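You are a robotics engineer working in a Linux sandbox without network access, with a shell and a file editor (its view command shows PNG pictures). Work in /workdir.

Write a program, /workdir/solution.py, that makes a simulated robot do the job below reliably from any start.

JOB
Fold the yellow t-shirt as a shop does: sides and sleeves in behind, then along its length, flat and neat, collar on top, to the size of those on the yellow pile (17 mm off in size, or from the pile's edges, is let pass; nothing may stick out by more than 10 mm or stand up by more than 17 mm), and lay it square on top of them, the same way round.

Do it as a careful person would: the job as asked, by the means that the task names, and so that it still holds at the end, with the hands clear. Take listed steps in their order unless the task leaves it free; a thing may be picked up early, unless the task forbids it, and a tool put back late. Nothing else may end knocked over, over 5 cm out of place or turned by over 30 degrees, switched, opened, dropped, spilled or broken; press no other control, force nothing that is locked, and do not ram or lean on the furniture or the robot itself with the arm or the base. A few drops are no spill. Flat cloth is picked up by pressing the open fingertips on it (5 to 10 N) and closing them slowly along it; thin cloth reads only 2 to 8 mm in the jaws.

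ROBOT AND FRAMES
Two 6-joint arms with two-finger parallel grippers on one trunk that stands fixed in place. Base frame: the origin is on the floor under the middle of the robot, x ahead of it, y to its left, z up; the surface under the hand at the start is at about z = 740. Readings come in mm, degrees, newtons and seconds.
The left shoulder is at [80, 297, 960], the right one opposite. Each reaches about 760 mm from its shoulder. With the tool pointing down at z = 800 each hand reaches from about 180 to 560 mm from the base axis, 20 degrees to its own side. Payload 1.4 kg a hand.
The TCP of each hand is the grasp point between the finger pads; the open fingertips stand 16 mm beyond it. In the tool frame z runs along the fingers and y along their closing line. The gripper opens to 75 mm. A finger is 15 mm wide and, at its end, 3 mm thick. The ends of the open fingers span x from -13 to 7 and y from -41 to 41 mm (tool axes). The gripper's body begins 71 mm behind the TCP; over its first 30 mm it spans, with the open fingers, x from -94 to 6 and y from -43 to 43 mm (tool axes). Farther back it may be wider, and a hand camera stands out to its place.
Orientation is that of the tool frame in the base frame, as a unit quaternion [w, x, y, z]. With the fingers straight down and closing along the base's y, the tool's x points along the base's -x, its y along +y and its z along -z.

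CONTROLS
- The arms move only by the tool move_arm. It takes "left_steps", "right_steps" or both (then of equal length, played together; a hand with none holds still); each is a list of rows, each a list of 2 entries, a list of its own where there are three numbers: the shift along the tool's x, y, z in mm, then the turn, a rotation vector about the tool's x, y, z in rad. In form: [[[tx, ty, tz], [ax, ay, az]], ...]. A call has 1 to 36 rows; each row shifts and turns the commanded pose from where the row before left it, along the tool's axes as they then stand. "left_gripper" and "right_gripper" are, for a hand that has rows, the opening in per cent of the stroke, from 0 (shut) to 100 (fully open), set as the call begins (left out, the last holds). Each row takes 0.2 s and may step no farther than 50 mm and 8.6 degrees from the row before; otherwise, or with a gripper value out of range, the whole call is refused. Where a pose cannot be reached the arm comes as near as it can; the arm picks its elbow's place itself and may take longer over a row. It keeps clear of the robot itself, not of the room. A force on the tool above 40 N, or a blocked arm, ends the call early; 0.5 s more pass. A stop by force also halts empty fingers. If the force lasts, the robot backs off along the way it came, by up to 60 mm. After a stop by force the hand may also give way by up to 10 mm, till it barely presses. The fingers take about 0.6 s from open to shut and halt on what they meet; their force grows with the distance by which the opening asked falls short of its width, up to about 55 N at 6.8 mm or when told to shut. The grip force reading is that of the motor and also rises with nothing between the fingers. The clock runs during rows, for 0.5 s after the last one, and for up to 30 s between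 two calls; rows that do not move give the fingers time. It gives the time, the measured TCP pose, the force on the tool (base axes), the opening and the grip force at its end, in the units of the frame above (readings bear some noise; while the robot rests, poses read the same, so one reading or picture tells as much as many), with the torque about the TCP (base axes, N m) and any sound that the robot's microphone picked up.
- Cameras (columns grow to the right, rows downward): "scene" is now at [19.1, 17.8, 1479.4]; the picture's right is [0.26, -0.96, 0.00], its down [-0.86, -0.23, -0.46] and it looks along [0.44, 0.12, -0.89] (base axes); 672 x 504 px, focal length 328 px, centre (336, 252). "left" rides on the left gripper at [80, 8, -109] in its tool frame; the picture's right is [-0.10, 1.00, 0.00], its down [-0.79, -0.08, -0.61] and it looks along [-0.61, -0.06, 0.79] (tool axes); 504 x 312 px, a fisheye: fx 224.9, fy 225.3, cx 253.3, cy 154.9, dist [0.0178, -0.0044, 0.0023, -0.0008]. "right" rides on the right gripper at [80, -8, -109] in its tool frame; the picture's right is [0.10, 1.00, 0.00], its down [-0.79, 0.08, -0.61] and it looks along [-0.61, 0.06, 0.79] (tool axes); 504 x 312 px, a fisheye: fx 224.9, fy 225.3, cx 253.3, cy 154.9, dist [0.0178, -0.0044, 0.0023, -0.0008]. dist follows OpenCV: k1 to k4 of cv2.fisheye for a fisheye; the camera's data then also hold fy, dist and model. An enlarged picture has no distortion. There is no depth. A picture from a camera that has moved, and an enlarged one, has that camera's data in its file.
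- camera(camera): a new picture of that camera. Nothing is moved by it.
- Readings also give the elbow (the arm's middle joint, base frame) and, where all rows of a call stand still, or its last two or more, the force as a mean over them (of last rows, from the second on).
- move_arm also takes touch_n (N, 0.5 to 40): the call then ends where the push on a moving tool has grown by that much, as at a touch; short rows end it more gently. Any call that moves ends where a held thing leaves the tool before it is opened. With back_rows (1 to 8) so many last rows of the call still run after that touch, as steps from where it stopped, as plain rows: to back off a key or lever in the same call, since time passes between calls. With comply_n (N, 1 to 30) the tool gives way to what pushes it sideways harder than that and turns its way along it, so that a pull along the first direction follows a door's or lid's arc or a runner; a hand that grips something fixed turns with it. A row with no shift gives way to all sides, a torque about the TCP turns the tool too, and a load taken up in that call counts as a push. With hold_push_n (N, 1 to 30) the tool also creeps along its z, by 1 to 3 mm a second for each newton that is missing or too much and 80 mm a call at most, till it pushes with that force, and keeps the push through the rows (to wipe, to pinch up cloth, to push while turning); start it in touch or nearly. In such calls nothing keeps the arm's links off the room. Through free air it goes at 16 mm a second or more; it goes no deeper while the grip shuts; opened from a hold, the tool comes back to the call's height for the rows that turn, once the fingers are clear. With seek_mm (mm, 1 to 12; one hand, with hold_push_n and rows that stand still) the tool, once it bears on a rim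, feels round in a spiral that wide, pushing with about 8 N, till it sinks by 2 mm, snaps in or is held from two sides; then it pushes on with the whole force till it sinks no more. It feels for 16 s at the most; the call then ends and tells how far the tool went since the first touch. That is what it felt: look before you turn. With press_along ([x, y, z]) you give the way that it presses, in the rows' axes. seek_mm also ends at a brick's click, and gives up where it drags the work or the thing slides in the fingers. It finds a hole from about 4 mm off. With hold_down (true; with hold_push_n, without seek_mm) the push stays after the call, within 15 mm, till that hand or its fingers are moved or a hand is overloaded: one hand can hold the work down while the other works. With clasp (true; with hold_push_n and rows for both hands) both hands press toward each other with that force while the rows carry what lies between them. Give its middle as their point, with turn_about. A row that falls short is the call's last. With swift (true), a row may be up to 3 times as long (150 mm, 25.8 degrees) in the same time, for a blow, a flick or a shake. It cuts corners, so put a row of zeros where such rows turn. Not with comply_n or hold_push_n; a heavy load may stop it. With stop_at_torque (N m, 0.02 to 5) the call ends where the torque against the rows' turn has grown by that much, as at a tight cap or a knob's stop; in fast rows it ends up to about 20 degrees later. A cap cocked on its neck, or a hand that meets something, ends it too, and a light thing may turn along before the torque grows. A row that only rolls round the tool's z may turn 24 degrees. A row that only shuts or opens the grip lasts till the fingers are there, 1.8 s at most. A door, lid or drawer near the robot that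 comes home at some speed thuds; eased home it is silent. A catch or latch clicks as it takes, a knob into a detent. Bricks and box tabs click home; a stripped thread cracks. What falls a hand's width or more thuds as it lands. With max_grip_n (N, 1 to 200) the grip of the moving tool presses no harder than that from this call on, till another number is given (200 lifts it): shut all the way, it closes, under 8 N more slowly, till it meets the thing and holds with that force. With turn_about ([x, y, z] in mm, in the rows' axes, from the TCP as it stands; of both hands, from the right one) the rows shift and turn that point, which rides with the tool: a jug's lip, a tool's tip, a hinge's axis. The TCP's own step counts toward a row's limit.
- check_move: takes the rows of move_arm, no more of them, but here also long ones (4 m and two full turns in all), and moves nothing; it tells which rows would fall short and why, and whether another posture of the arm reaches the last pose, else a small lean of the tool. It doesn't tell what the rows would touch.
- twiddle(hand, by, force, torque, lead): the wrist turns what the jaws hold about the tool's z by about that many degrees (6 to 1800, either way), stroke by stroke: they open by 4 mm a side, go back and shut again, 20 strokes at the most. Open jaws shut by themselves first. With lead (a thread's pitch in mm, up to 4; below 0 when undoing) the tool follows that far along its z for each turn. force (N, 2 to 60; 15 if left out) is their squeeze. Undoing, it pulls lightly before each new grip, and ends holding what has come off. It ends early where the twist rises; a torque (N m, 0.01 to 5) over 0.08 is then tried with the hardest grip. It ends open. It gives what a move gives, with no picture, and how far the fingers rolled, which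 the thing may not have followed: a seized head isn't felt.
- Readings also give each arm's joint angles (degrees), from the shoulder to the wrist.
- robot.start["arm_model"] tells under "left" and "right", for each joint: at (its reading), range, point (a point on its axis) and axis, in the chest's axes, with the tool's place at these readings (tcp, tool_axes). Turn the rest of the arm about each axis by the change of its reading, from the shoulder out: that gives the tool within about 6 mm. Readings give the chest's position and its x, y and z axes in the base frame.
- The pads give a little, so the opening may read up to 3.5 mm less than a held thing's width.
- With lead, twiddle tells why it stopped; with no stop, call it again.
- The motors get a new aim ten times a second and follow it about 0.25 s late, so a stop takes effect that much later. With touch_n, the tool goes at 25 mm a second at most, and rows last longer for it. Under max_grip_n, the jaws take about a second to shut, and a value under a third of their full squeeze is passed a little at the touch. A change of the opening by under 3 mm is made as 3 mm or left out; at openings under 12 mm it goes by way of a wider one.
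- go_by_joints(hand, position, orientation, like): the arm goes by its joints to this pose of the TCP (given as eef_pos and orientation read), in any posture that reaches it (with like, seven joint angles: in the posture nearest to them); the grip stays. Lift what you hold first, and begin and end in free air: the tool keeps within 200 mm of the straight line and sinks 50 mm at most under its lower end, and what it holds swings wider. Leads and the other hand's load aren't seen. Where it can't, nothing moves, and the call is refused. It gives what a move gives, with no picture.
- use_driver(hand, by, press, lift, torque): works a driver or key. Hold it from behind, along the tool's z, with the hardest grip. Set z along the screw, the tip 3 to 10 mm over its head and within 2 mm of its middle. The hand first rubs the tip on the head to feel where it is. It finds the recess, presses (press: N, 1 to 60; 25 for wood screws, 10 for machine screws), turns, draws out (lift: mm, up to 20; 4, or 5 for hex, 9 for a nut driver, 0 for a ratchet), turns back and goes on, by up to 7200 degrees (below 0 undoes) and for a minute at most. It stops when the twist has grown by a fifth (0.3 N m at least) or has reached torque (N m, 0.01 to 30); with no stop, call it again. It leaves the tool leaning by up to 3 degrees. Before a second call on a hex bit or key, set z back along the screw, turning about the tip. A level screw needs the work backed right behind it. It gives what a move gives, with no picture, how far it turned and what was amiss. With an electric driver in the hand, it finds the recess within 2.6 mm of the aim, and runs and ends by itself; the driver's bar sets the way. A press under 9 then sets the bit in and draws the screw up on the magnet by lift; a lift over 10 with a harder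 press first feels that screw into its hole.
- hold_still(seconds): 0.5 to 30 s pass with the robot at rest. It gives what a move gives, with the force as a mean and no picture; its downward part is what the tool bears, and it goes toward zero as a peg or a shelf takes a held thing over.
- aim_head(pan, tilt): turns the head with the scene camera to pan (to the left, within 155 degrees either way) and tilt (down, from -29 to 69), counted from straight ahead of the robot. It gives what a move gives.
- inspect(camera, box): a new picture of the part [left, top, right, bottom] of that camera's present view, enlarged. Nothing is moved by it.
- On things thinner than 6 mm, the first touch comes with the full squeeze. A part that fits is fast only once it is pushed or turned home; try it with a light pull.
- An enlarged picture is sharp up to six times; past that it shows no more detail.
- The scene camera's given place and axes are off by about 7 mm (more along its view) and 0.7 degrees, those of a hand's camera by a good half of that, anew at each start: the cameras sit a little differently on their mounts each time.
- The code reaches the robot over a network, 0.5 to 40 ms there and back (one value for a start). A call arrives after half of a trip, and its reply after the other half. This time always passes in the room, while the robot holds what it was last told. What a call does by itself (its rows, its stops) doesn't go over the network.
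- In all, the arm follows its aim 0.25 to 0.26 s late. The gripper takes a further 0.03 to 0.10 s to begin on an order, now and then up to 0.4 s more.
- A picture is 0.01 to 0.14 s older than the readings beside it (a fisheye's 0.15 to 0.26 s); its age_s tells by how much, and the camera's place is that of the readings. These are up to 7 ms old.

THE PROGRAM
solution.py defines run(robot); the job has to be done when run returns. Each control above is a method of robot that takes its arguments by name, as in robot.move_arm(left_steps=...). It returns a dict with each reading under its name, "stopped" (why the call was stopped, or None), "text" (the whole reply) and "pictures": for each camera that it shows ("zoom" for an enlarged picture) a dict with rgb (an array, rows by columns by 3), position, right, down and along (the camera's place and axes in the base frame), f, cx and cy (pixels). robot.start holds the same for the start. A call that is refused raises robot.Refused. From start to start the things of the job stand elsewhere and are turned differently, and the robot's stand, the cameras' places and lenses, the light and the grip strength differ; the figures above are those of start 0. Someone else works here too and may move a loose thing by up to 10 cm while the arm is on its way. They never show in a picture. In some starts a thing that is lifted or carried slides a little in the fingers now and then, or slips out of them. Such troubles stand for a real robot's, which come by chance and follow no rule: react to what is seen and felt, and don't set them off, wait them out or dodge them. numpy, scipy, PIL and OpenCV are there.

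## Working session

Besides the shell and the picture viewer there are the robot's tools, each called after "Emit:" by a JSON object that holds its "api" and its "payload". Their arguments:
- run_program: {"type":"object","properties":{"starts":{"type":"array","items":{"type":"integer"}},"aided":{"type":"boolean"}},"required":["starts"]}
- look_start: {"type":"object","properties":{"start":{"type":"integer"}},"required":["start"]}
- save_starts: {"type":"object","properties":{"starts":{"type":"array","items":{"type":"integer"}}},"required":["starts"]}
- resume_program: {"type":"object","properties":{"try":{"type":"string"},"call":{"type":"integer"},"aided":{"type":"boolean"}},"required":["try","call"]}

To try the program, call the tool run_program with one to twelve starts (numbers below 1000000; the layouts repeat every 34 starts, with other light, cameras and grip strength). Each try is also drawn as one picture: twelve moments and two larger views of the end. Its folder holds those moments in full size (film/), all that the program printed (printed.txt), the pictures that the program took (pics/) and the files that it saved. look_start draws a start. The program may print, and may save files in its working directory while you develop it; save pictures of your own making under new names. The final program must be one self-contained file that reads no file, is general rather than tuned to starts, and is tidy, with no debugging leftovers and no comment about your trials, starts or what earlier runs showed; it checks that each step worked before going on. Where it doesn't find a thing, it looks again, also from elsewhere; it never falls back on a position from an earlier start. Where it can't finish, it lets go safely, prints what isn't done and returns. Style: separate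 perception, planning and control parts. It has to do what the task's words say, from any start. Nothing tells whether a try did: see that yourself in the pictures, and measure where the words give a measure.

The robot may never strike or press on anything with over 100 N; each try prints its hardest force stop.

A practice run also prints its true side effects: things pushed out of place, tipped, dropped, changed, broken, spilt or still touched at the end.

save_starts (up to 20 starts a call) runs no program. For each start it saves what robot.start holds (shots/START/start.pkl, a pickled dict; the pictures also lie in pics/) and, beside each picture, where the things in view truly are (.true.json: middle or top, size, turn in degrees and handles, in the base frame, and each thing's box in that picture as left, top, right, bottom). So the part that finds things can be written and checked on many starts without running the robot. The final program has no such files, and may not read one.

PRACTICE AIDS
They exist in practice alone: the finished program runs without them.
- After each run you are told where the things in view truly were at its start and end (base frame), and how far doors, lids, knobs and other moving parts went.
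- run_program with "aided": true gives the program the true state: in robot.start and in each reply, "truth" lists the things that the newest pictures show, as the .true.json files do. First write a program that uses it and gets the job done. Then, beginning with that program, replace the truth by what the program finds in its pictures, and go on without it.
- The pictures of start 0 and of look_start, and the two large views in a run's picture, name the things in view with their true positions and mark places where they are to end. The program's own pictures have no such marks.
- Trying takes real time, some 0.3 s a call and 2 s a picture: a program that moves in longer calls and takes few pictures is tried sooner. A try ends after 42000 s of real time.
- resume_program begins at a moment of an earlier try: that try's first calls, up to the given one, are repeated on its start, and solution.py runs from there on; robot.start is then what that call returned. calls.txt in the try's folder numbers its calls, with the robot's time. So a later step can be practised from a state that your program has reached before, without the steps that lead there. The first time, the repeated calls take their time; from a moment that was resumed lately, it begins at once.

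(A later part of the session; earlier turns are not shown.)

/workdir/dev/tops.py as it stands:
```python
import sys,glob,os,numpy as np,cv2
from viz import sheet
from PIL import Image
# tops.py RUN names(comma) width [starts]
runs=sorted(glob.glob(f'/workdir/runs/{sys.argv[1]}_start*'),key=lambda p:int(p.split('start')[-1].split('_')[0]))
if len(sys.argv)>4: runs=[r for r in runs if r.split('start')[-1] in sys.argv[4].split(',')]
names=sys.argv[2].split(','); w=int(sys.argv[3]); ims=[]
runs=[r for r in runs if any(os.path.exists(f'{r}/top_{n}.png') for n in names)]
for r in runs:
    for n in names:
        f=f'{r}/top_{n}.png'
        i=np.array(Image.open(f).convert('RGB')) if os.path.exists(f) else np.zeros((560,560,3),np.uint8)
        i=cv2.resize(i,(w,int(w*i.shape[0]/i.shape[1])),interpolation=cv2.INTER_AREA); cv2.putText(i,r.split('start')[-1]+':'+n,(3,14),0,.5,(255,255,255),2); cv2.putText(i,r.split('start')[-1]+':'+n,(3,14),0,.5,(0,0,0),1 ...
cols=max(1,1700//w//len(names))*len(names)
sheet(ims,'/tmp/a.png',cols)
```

```bash
cd /workdir/dev; ls ../runs | grep 021; python tops.py 021 2,3,4,t,5,6 300 0 76 336 376; free -g; nproc
```

```text
021_start0
021_start113
021_start150
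021_start187
021_start225
021_start261
021_start299
021_start336
021_start372
021_start376
021_start39
021_start76
               total        used        free      shared  buff/cache   available
Mem:               3           0           3           0           0           3
Swap:              0           0           0
2
```

View /tmp/a.png

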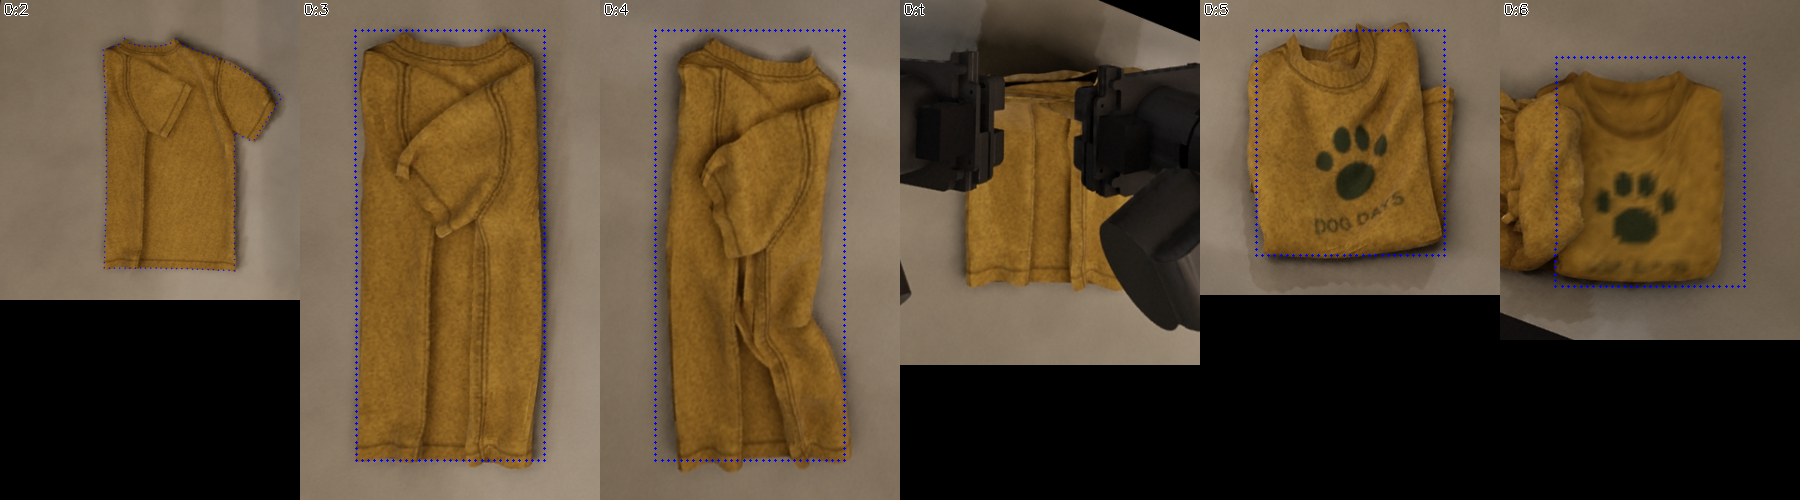

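```bash
cd /workdir/dev; cat tops.py zs.py; python tops.py 021 2,3,4,t,5,6 300 76,336,376; for s in 39 113 150 187 261 299 372; do echo $s; ls ../runs/021_start$s; tail -3 ../runs/021_start$s/log.txt; done
```

```text
import sys,glob,os,numpy as np,cv2
from viz import sheet
from PIL import Image
# tops.py RUN names(comma) width [starts]
runs=sorted(glob.glob(f'/workdir/runs/{sys.argv[1]}_start*'),key=lambda p:int(p.split('start')[-1].split('_')[0]))
if len(sys.argv)>4: runs=[r for r in runs if r.split('start')[-1] in sys.argv[4].split(',')]
names=sys.argv[2].split(','); w=int(sys.argv[3]); ims=[]
runs=[r for r in runs if any(os.path.exists(f'{r}/top_{n}.png') for n in names)]
for r in runs:
    for n in names:
        f=f'{r}/top_{n}.png'
        i=np.array(Image.open(f).convert('RGB')) if os.path.exists(f) else np.zeros((560,560,3),np.uint8)
        i=cv2.resize(i,(w,int(w*i.shape[0]/i.shape[1])),interpolation=cv2.INTER_AREA); cv2.putText(i,r.split('start')[-1]+':'+n,(3,14),0,.5,(255,255,255),2); cv2.putText(i,r.split('start')[-1]+':'+n,(3,14),0,.5,(0,0,0),1); ims.append(i)
cols=max(1,1700//w//len(names))*len(names)
sheet(ims,'/tmp/a.png',cols)
import sys,glob,numpy as np,cv2
from viz import sheet
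from PIL import Image
# zs.py RUN starts indices width cols [pattern]
ims=[];w=int(sys.argv[4]);pat=sys.argv[6] if len(sys.argv)>6 else 'pics/*zoom.png'
for s in sys.argv[2].split(','):
    fs=sorted(glob.glob(f'/workdir/runs/{sys.argv[1]}_start{s}*/{pat}'))
    for k in sys.argv[3].split(','):
        i=np.array(Image.open(fs[int(k)]).convert('RGB')); i=cv2.resize(i,(w,w*i.shape[0]//i.shape[1]),interpolation=cv2.INTER_AREA)
        cv2.putText(i,f'{s}:{k}',(3,14),0,.5,(255,255,255),2); cv2.putText(i,f'{s}:{k}',(3,14),0,.5,(0,0,0),1); ims.append(i)
sheet(ims,'/tmp/a.png',int(sys.argv[5]))
39
log.txt
pics
printed.txt
solution.py
top_0.png
  left touch: off 1.2 sd 3.7
  right touch: off 2.0 sd 3.5
  landed {'left': (array([-1.6, -0.9,  1.6]), 2.0, np.float64(8.3)), 'right': (array([0.7, 0.5, 2.9]), 2.4, np.float64(9.1))}
113
log.txt
pics
printed.txt
solution.py
top_0.png
  left touch: off -6.8 sd 5.5
  right touch: off -4.4 sd 3.4
  landed {'left': (array([ 0.9, -5.4, -0.4]), 2.2, np.float64(10.2)), 'right': (array([-2.8,  6. , -1.8]), 1.8, np.float64(8.5))}
150
log.txt
pics
printed.txt
solution.py
top_0.png
  left touch: off 4.9 sd 3.9
  right touch: off 10.8 sd 4.2
  landed {'left': (array([ 0.1, -1.3,  3. ]), 3.6, np.float64(10.3)), 'right': (array([8.2, 1.7, 5.2]), 3.2, np.float64(10.4))}
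187
log.txt
pics
printed.txt
solution.py
top_0.png
  left touch: off 1.2 sd 3.9
  right touch: off 1.4 sd 3.7
  landed {'left': (array([ 0.9, -1.4,  1.5]), 3.2, np.float64(11.2)), 'right': (array([-2.1,  1.2,  1.5]), 3.2, np.float64(10.8))}
261
log.txt
pics
printed.txt
solution.py
top_0.png
  left touch: off -1.6 sd 3.6
  right touch: off 1.2 sd 4.2
  landed {'left': (array([-6.9,  2.9,  0.5]), 3.4, np.float64(7.2)), 'right': (array([-1.2, -0.7,  1.4]), 3.1, np.float64(9.8))}
299
log.txt
pics
printed.txt
solution.py
top_0.png
  left touch: off -3.2 sd 3.8
  right touch: off -4.1 sd 3.6
  landed {'left': (array([ 0.2, -2.1, -0.7]), 2.9, np.float64(9.7)), 'right': (array([-3.3, -1.6, -1.3]), 2.6, np.float64(7.6))}
372
log.txt
pics
printed.txt
solution.py
top_0.png
  left touch: off -1.1 sd 3.7
  right touch: off -3.7 sd 3.6
  landed {'left': (array([-4.6,  5.9,  0.3]), 1.9, np.float64(10.0)), 'right': (array([ 1. , -2.1, -0.8]), 2.4, np.float64(9.7))}
```

View /tmp/a.png

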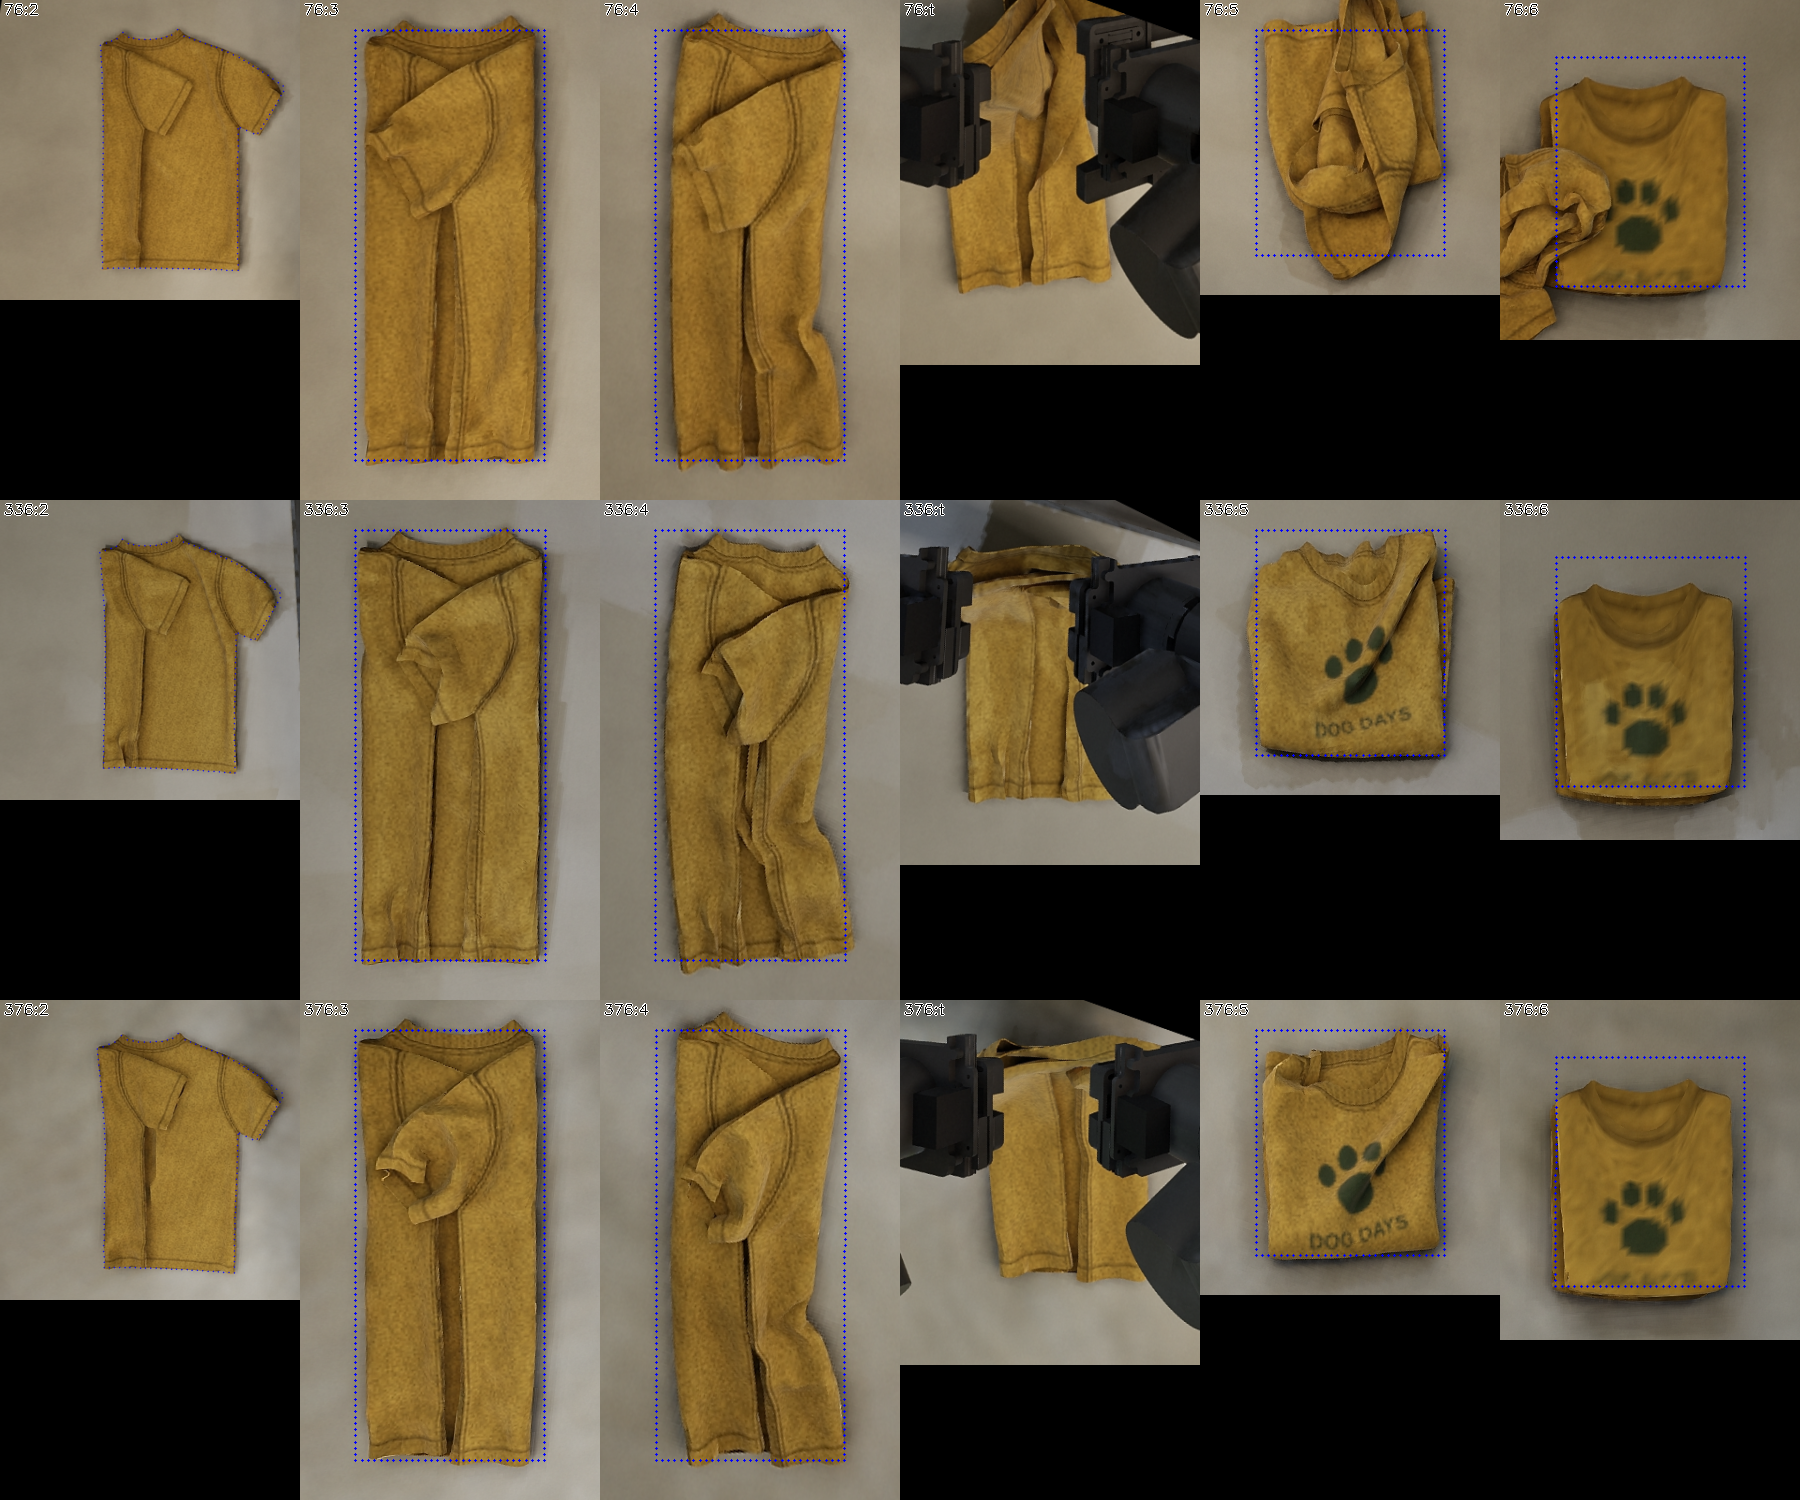

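```bash
cd /workdir/runs; sed -n '/^3:/,$p' 021_start0/log.txt | cut -c1-260
```

```text
3: at [491.2 338.9] -91.4 shift [  2.  -17.2] -0.3 left [93. 91. 90. 88. 88. 87. 87. 85. 87. 88.] right [-80. -84. -89. -91. -91. -90. -88. -87. -86. -83.] end 426 [367. 412. 426. 417. 412. 413. 415. 420. 424. 416.]
  left sees: change [ 3.9  3.8 10.9] [-0.3 -1.   0.5] share 0.86 n 840 surprise 21
  right sees: change [-5.6  1.2  1.2] [-0.2  0.8 -0.1] share 0.88 n 536 surprise 7
[press 2] t=101.7 real=2378 gap=92
    l tip=[449.7 209.9 752.9] e=[ 1.6  0.  10.9] h/l/t=6/12/0 F=[0.6 0.1 9.9] o=21.9
    r tip=[528.1 -40.6 742.3] e=[6.1 6.4 0.3] h/l/t=70/13/-1 F=[-3.5 -1.1  5.1] o=22.4
[slid] t=103.6 real=2450 gap=129
    l tip=[529.4 173.6 755. ] e=[-3.   0.1  2. ] h/l/t=-11/15/-0 F=[-6.3  2.6  6.8] o=21.9
    r tip=[417.8 -71.8 742.8] e=[ 5.  -1.2  0.5] h/l/t=57/12/-1 F=[5.5 2.  5. ] o=22.2
[slid] t=105.9 real=2552 gap=72
    l tip=[598.2  83.9 757.6] e=[2.2 0.8 4.7] h/l/t=-26/21/1 F=[-6.1  4.2  6.9] o=21.7
    r tip=[344.  -15.1 742.5] e=[ 1.8 -0.4  0.3] h/l/t=44/12/-1 F=[-0.1 -2.8  5.4] o=21.7
  TRUTH top 768 own [[704, 148, 756], [718, 81, 759], [393, 86, 745], [430, -17, 764]] neck [320, 17, 742] corners [[305, 66, 742], [336, -65, 751], [738, 19, 748], [691, 188, 742]]
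  SLAB [367, -370, 771] 20 tilt 0
  SLAB [375, -361, 750] 18 tilt 0
  TRUTH top 768 own [[704, 148, 756], [718, 81, 759], [393, 86, 745], [430, -17, 764]] neck [320, 17, 742] corners [[305, 66, 742], [336, -65, 751], [738, 19, 748], [691, 188, 742]]
  SLAB [367, -370, 771] 20 tilt 0
  SLAB [375, -361, 750] 18 tilt 0
4: at [705.8  85.3] -167.8 shift [ 4.  15.7] -3.8 left [72. 76. 79. 80. 82. 84. 79. 75. 72. 71.] right [-100.  -96.  -86.  -66.  -66.  -70.  -73.  -78.  -85.  -71.] end 418 [376. 391. 399. 397. 399. 403. 410. 420. 410. 401.]
  left sees: change [ 5.4 -3.9  0.3] [1.2 0.6 0.7] share 0.83 n 628 surprise 24
  right sees: change [-1.8 -4.3 -3.6] [-0.7  0.3 -0.3] share 0.55 n 229 surprise 3
[press 12] t=126.2 real=2722 gap=34
    l tip=[318.6  72.2 745.6] e=[-1.2 -0.4  4.6] h/l/t=-76/35/6 F=[-0.7  1.2 13.5] o=43.9
    r tip=[326.8 -51.1 737.1] e=[ 1.  -1.1  6.1] h/l/t=102/25/-7 F=[-0.7 -1.1 10. ] o=43.3
  left touch: off 1.6 sd 2.7
  right touch: off -6.9 sd 2.7
  landed {'left': (array([-8.6, -1.8,  0.6]), 0.0, np.float64(8.9)), 'right': (array([ 0.6, -2.8, -5.5]), 3.4, np.float64(10.4))}
  MISSED ['left']
  STOP stopped in row 2 (left hand): the force on the tool passed its limit at 40 N (the readings are from after the stop); the commanded pose is now the measured one
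[press 2] t=133.2 real=2984 gap=38
    l tip=[312.9  76.1 745.2] e=[-2.   1.4 -1.8] h/l/t=-78/35/6 F=[-0.4  0.  11.6] o=50.2
  left touch: off 1.2 sd 2.7
  landed {'left': (array([-10.4,   3.9,   0.9]), 0.0, np.float64(12.2))}
  MISSED ['left']
[press 2] t=139.8 real=3235 gap=35
    l tip=[321.9  67.4 746.2] e=[ 2.1 -5.1  5.2] h/l/t=-78/38/7 F=[ 0.9  0.3 12.7] o=55.3
  left touch: off 2.2 sd 2.7
  landed {'left': (array([-7.5, -3.1, -0.8]), 2.5, np.float64(12.1))}
  corners {'left': (390.0, -69.0), 'right': (410.0, 52.0)} got {'left': array([388. , -67.6]), 'right': array([397.3,  52.5])}
[towed] t=146.0 real=3480 gap=45
    l tip=[223.1  53.4 925. ] e=[-0.9 -2.5  0. ] h/l/t=-78/33/7 F=[ 1.5 -1.5 -0.2] o=2.3
    r tip=[238.5 -70.  939.2] e=[ 6.9  4.4 14.2] h/l/t=101/31/-12 F=[3.  1.1 0.1] o=3.4
  TRUTH top 966 own [[499, 81, 757], [507, 22, 757], [241, 61, 894], [298, 39, 810]] neck [233, -4, 952] corners [[218, 90, 907], [241, -86, 942], [523, -43, 750], [491, 127, 742]]
  SLAB [367, -370, 771] 20 tilt 0
  SLAB [375, -361, 750] 18 tilt 0
  hem at 0.0 sides [np.float64(89.0), np.float64(-56.0)]
[laid] t=150.1 real=3608 gap=47
    l tip=[470.4 111.2 784.1] e=[-1.3  1.7 -3.9] h/l/t=-78/33/0 F=[-4.   0.7  0.9] o=2.3
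    r tip=[498.2   1.3 825.1] e=[18.8 22.1 37.1] h/l/t=103/32/-6 F=[-5.3 -1.9 -0.3] o=3.4
  TRUTH top 781 own [[498, 75, 749], [505, 26, 749], [498, 69, 751], [379, 128, 741]] neck [536, 90, 752] corners [[307, 95, 755], [368, -72, 771], [571, 17, 747], [489, 161, 754]]
  SLAB [367, -370, 771] 20 tilt 0
  SLAB [375, -361, 750] 18 tilt 0
5: at [323.    4.5] 16.7 shift [16.   1.9] 4.5 left [ 86.  90.  93.  99. 101. 101. 100. 100. 102.] right [ -72.  -93.  -94.  -95.  -97. -100.  -99. -102.  -69.] end 230 [168. 188. 232. 225. 225. 225. 217. 204. 209. 210.]
  TRUTH top 781 own [[498, 75, 749], [505, 26, 749], [498, 69, 751], [379, 128, 741]] neck [536, 90, 752] corners [[307, 95, 755], [368, -72, 771], [571, 17, 747], [489, 161, 754]]
  SLAB [367, -370, 771] 20 tilt 0
  SLAB [375, -361, 750] 18 tilt 0
PILE [ 357.9 -372.7] 20.8 share 1.00
  left sees: change [ -1.    0.4 -15. ] [ 1.5  0.5 -0.5] share 0.73 n 280 surprise 14
  right sees: change [12.7 -4.3  6.8] [-0.8 -2.   0.2] share 0.53 n 138 surprise 21
  survey {'left': array([ -0.3,   0.4, -15.4]), 'right': array([12.2, -4.2,  6.8])}
  left sees: change [-0.9 -3.   0.4] [-0.7  0.  -0.5] share 0.68 n 400 surprise 3
  right sees: change [-7.6  0.8 -9.4] [-0.7  1.7  0.8] share 0.64 n 306 surprise 8
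  weak ['right']
[press 2] t=189.0 real=3867 gap=78
    l tip=[398.1 119.4 742.7] e=[-3.4  1.  -1.3] h/l/t=16/14/-11 F=[ 0.5 -1.   8.8] o=51.9
    r tip=[466.9 -23.4 777.5] e=[16.5 21.1 33.5] h/l/t=19/19/15 F=[-0.6 -0.7 -0.3] o=51.9
[shut] t=191.3 real=3955 gap=48
    l tip=[405.8 104.6 743.5] e=[ 4.8 -5.3  3.7] h/l/t=18/14/-13 F=[-3.2  1.7 10.4] o=5.3
    r tip=[467.8  -8.  785.6] e=[ 3.8  5.7 10.9] h/l/t=16/15/13 F=[-4.3 -2.4 -0.7] o=0.0
  got {'left': array([108.1,  72. ]), 'right': array([135.1, -53.7])} edges {'left': 102.0, 'right': -99.0} at 108
[hung] t=193.2 real=4041 gap=99
    l tip=[402.   99.7 869.2] e=[-2.9  1.8 -4.4] h/l/t=18/13/-38 F=[ 2.7 -1.5 -1.2] o=5.3
    r tip=[456.7 -19.4 908. ] e=[13.9  8.9 34.4] h/l/t=23/23/42 F=[ 1.   0.5 -1. ] o=0.0
  TRUTH top 893 own [[496, 84, 750], [504, 34, 747], [496, 78, 752], [387, 113, 867]] neck [477, 139, 793] corners [[346, 110, 813], [377, -64, 749], [519, -38, 749], [512, 134, 764]]
  SLAB [367, -370, 771] 20 tilt 0
  SLAB [375, -361, 750] 18 tilt 0
  switch {'left': array([ 1.3,  2.7, -1.2]), 'right': array([ 6.5, -2.1,  8.6])}
[over] t=197.4 real=4227 gap=42
    l tip=[ 325.1 -311.5  856.7] e=[ -0.3   3.  -16.9] h/l/t=21/14/-38 F=[-2.8  5.1 -0.6] o=5.3
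    r tip=[ 388.5 -425.7  868.5] e=[16.2 12.  -5.1] h/l/t=25/32/42 F=[-2.5  1.8 -0.7] o=0.0
  TRUTH top 880 own [[282, -104, 751], [356, -141, 751], [317, -100, 759], [299, -301, 857]] neck [363, -231, 807] corners [[226, -104, 742], [276, -320, 843], [387, -291, 834], [401, -98, 749]]
  SLAB [367, -370, 771] 20 tilt 0
  SLAB [375, -361, 750] 18 tilt 0
  TRUTH top 824 own [[280, -105, 751], [356, -142, 751], [316, -101, 759], [301, -309, 801]] neck [365, -238, 801] corners [[226, -105, 743], [262, -327, 787], [397, -298, 787], [401, -98, 749]]
  SLAB [367, -370, 771] 20 tilt 0
  SLAB [375, -361, 750] 18 tilt 0
[laid] t=199.5 real=4328 gap=72
    l tip=[ 331.4 -314.5  794.8] e=[ 3.5 -0.9 -5.2] h/l/t=20/9/-40 F=[-0.2 -0.2  2.7] o=5.3
    r tip=[ 403.3 -419.9  792.5] e=[28.6 16.8 -7.5] h/l/t=29/25/41 F=[-4.6  2.3  1.3] o=0.0
  TRUTH top 824 own [[280, -105, 751], [356, -141, 752], [316, -101, 760], [280, -266, 782]] neck [364, -223, 782] corners [[226, -105, 743], [243, -311, 768], [384, -286, 805], [401, -98, 749]]
  SLAB [367, -371, 771] 20 tilt 0
  SLAB [375, -361, 750] 18 tilt 0
[end] t=213.0 real=4613 gap=495
    l tip=[ 146.8  534.5 1004.3] e=[-3.2 -5.5  4.3] h/l/t=70/10/1 F=[1.7 1.6 2.3] o=24.3
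    r tip=[  99.9 -541.7  959.4] e=[  9.9  -1.7 -40.6] h/l/t=-82/5/6 F=[ 0.9 -2.5  1.2] o=23.9
```

```bash
cd /workdir/runs; for s in 336 376; do echo == $s; sed -n '/^5:/,$p' 021_start$s/log.txt | cut -c1-260; done; cat 021_start39/printed.txt; cat 021_start225/calls.txt | tail -5 | cut -c1-300
```

```text
== 336
5: at [337.6  -5.5] 22.2 shift [9.  0.7] 5.9 left [ 86.  91.  93.  96.  97. 100. 102.  98.  95.] right [ -93.  -93.  -94.  -96.  -96.  -98.  -99. -101. -103.] end 223 [210. 222. 219. 210. 214. 198. 200. 204. 206. 201.]
  TRUTH top 783 own [[518, 78, 750], [530, 19, 750], [463, 90, 762], [398, 44, 755]] neck [540, 70, 746] corners [[320, 82, 760], [383, -89, 747], [578, 10, 753], [490, 151, 747]]
PILE [ 474.4 -344.4] -20.7 share 1.00
  right sees: change [ 1.3 -3.4 -0.4] [-0.2  0.1 -0.5] share 0.56 n 249 surprise 1
  weak ['right']
[press 2] t=174.3 real=3351 gap=384
    r tip=[497.2 -17.5 782.5] e=[21.9 21.3 37.5] h/l/t=24/20/17 F=[ 0.5  0.1 -0.3] o=51.7
[shut] t=176.5 real=3355 gap=373
    r tip=[503.4   6.1 793.6] e=[11.6 10.6 14.6] h/l/t=23/17/14 F=[-4.6 -2.5  0.7] o=0.0
  got {'right': array([158. , -51.8])} edges {'left': 101.0, 'right': -98.0} at 115
[over] t=181.1 real=3380 gap=494
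    r tip=[ 517.7 -258.2  890.9] e=[11.5 12.6 15.9] h/l/t=-19/17/32 F=[ 3.   0.3 -0.9] o=0.0
  TRUTH top 783 own [[518, 78, 750], [530, 19, 750], [463, 90, 762], [398, 44, 755]] neck [540, 70, 746] corners [[320, 82, 760], [383, -89, 747], [578, 10, 753], [490, 151, 747]]
  SLAB [484, -344, 771] -20 tilt 0
  SLAB [493, -341, 750] -23 tilt 0
[laid] t=183.9 real=3386 gap=528
    r tip=[ 478.6 -380.   799.7] e=[22.6 23.7 -0.3] h/l/t=-18/18/47 F=[-0.4  0.2  1.6] o=0.0
  TRUTH top 783 own [[518, 78, 750], [530, 19, 750], [463, 90, 762], [398, 44, 755]] neck [540, 70, 746] corners [[320, 82, 760], [383, -89, 747], [578, 10, 753], [490, 151, 747]]
  SLAB [484, -344, 771] -20 tilt 0
  SLAB [493, -341, 750] -23 tilt 0
  TRUTH top 783 own [[518, 78, 750], [530, 19, 750], [463, 90, 762], [398, 44, 755]] neck [540, 70, 746] corners [[320, 82, 760], [383, -89, 747], [578, 10, 753], [490, 151, 747]]
  weak ['right']
[press 17] t=199.0 real=3427 gap=482
    r tip=[ 399.9 -293.7  780.6] e=[ 9.6 18.9  2.6] h/l/t=-19/12/5 F=[-0.6 -3.8  6.7] o=70.2
  TRUTH top 783 own [[518, 78, 750], [530, 19, 750], [463, 90, 762], [398, 44, 755]] neck [540, 70, 746] corners [[320, 82, 760], [383, -89, 747], [578, 10, 753], [490, 151, 747]]
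[end] t=203.7 real=3440 gap=484
    l tip=[148.  535.8 999. ] e=[-2.  -4.2 -1. ] h/l/t=71/9/0 F=[-1.2 -2.  -2.2] o=74.6
    r tip=[  97.4 -541.5  958.7] e=[  7.4  -1.5 -41.3] h/l/t=-82/6/6 F=[-0.7 -0.5 -1.3] o=70.0
== 376
5: at [310.1  14.2] 10.2 shift [18.  16.7] 0.6 left [81. 82. 83. 85. 87. 87. 87. 86. 87.] right [-84. -86. -84. -83. -83. -84. -86. -88. -90.] end 224 [217. 217. 226. 212. 206. 205. 203. 203. 199. 202.]
  TRUTH top 785 own [[499, 68, 751], [486, 48, 754], [471, 81, 755], [336, 53, 749]] neck [502, 49, 755] corners [[288, 92, 759], [331, -72, 745], [526, -34, 765], [486, 130, 753]]
  SLAB [404, -302, 771] -13 tilt 0
  SLAB [414, -303, 750] -16 tilt 0
PILE [ 411.5 -301.4] -13.4 share 1.00
  right sees: change [ 8.3 -3.3  0.5] [-0.5 -1.5 -0.5] share 0.37 n 146 surprise 13
  weak ['right']
[press 2] t=176.0 real=3425 gap=364
    r tip=[462.9  -7.9 783.4] e=[27.3 26.3 38.4] h/l/t=13/22/18 F=[-0.3 -0.6 -0.3] o=51.7
[shut] t=178.2 real=3434 gap=353
    r tip=[470.5  13.  798.4] e=[10.1  7.1 18.5] h/l/t=10/17/15 F=[-2.1 -1.8 -0.5] o=0.0
  got {'right': array([157.8, -29.5])} edges {'left': 87.0, 'right': -85.0} at 115
[over] t=182.1 real=3440 gap=458
    r tip=[ 447.4 -211.8  890.1] e=[14.3 12.6 15.1] h/l/t=-11/19/32 F=[ 3.  -0.3  0.2] o=0.0
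  TRUTH top 785 own [[499, 68, 751], [486, 48, 754], [471, 81, 755], [336, 53, 749]] neck [502, 49, 755] corners [[288, 92, 759], [331, -72, 745], [526, -34, 765], [486, 130, 753]]
  SLAB [404, -302, 771] -13 tilt 0
  SLAB [414, -303, 750] -16 tilt 0
[laid] t=184.9 real=3445 gap=528
    r tip=[ 428.3 -340.6  798.4] e=[28.  21.9 -1.6] h/l/t=-9/21/47 F=[-2.2  2.1  0.8] o=0.0
  TRUTH top 785 own [[499, 68, 751], [486, 48, 754], [471, 81, 755], [336, 53, 749]] neck [502, 49, 755] corners [[288, 92, 759], [331, -72, 745], [526, -34, 765], [486, 130, 753]]
  SLAB [404, -302, 771] -13 tilt 0
  SLAB [414, -303, 750] -16 tilt 0
  TRUTH top 785 own [[499, 68, 751], [486, 48, 754], [471, 81, 755], [336, 53, 749]] neck [502, 49, 755] corners [[288, 92, 759], [331, -72, 745], [526, -34, 765], [486, 130, 753]]
  SLAB [404, -302, 771] -13 tilt 0
[press 17] t=198.9 real=3477 gap=451
    r tip=[ 339.5 -258.1  777.6] e=[15.5 22.6 -0.4] h/l/t=-11/14/6 F=[-1.5 -3.9 10.2] o=70.0
  TRUTH top 785 own [[499, 68, 751], [486, 48, 754], [471, 81, 755], [336, 53, 749]] neck [502, 49, 755] corners [[288, 92, 759], [331, -72, 745], [526, -34, 765], [486, 130, 753]]
  SLAB [404, -302, 771] -13 tilt 0
[end] t=203.4 real=3489 gap=487
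    l tip=[ 152.4  535.3 1000.2] e=[ 2.4 -4.7  0.2] h/l/t=71/9/-0 F=[-0.2 -1.9 -1.8] o=75.1
    r tip=[  95.4 -538.8  944.6] e=[  5.4   1.2 -55.4] h/l/t=-82/5/7 F=[ 0.2  2.  -1.1] o=70.0
8 13.3 s camera
9 14.7 s move_arm
10 16.0 s move_arm
11 16.8 s move_arm
12 19.3 s move_arm
```

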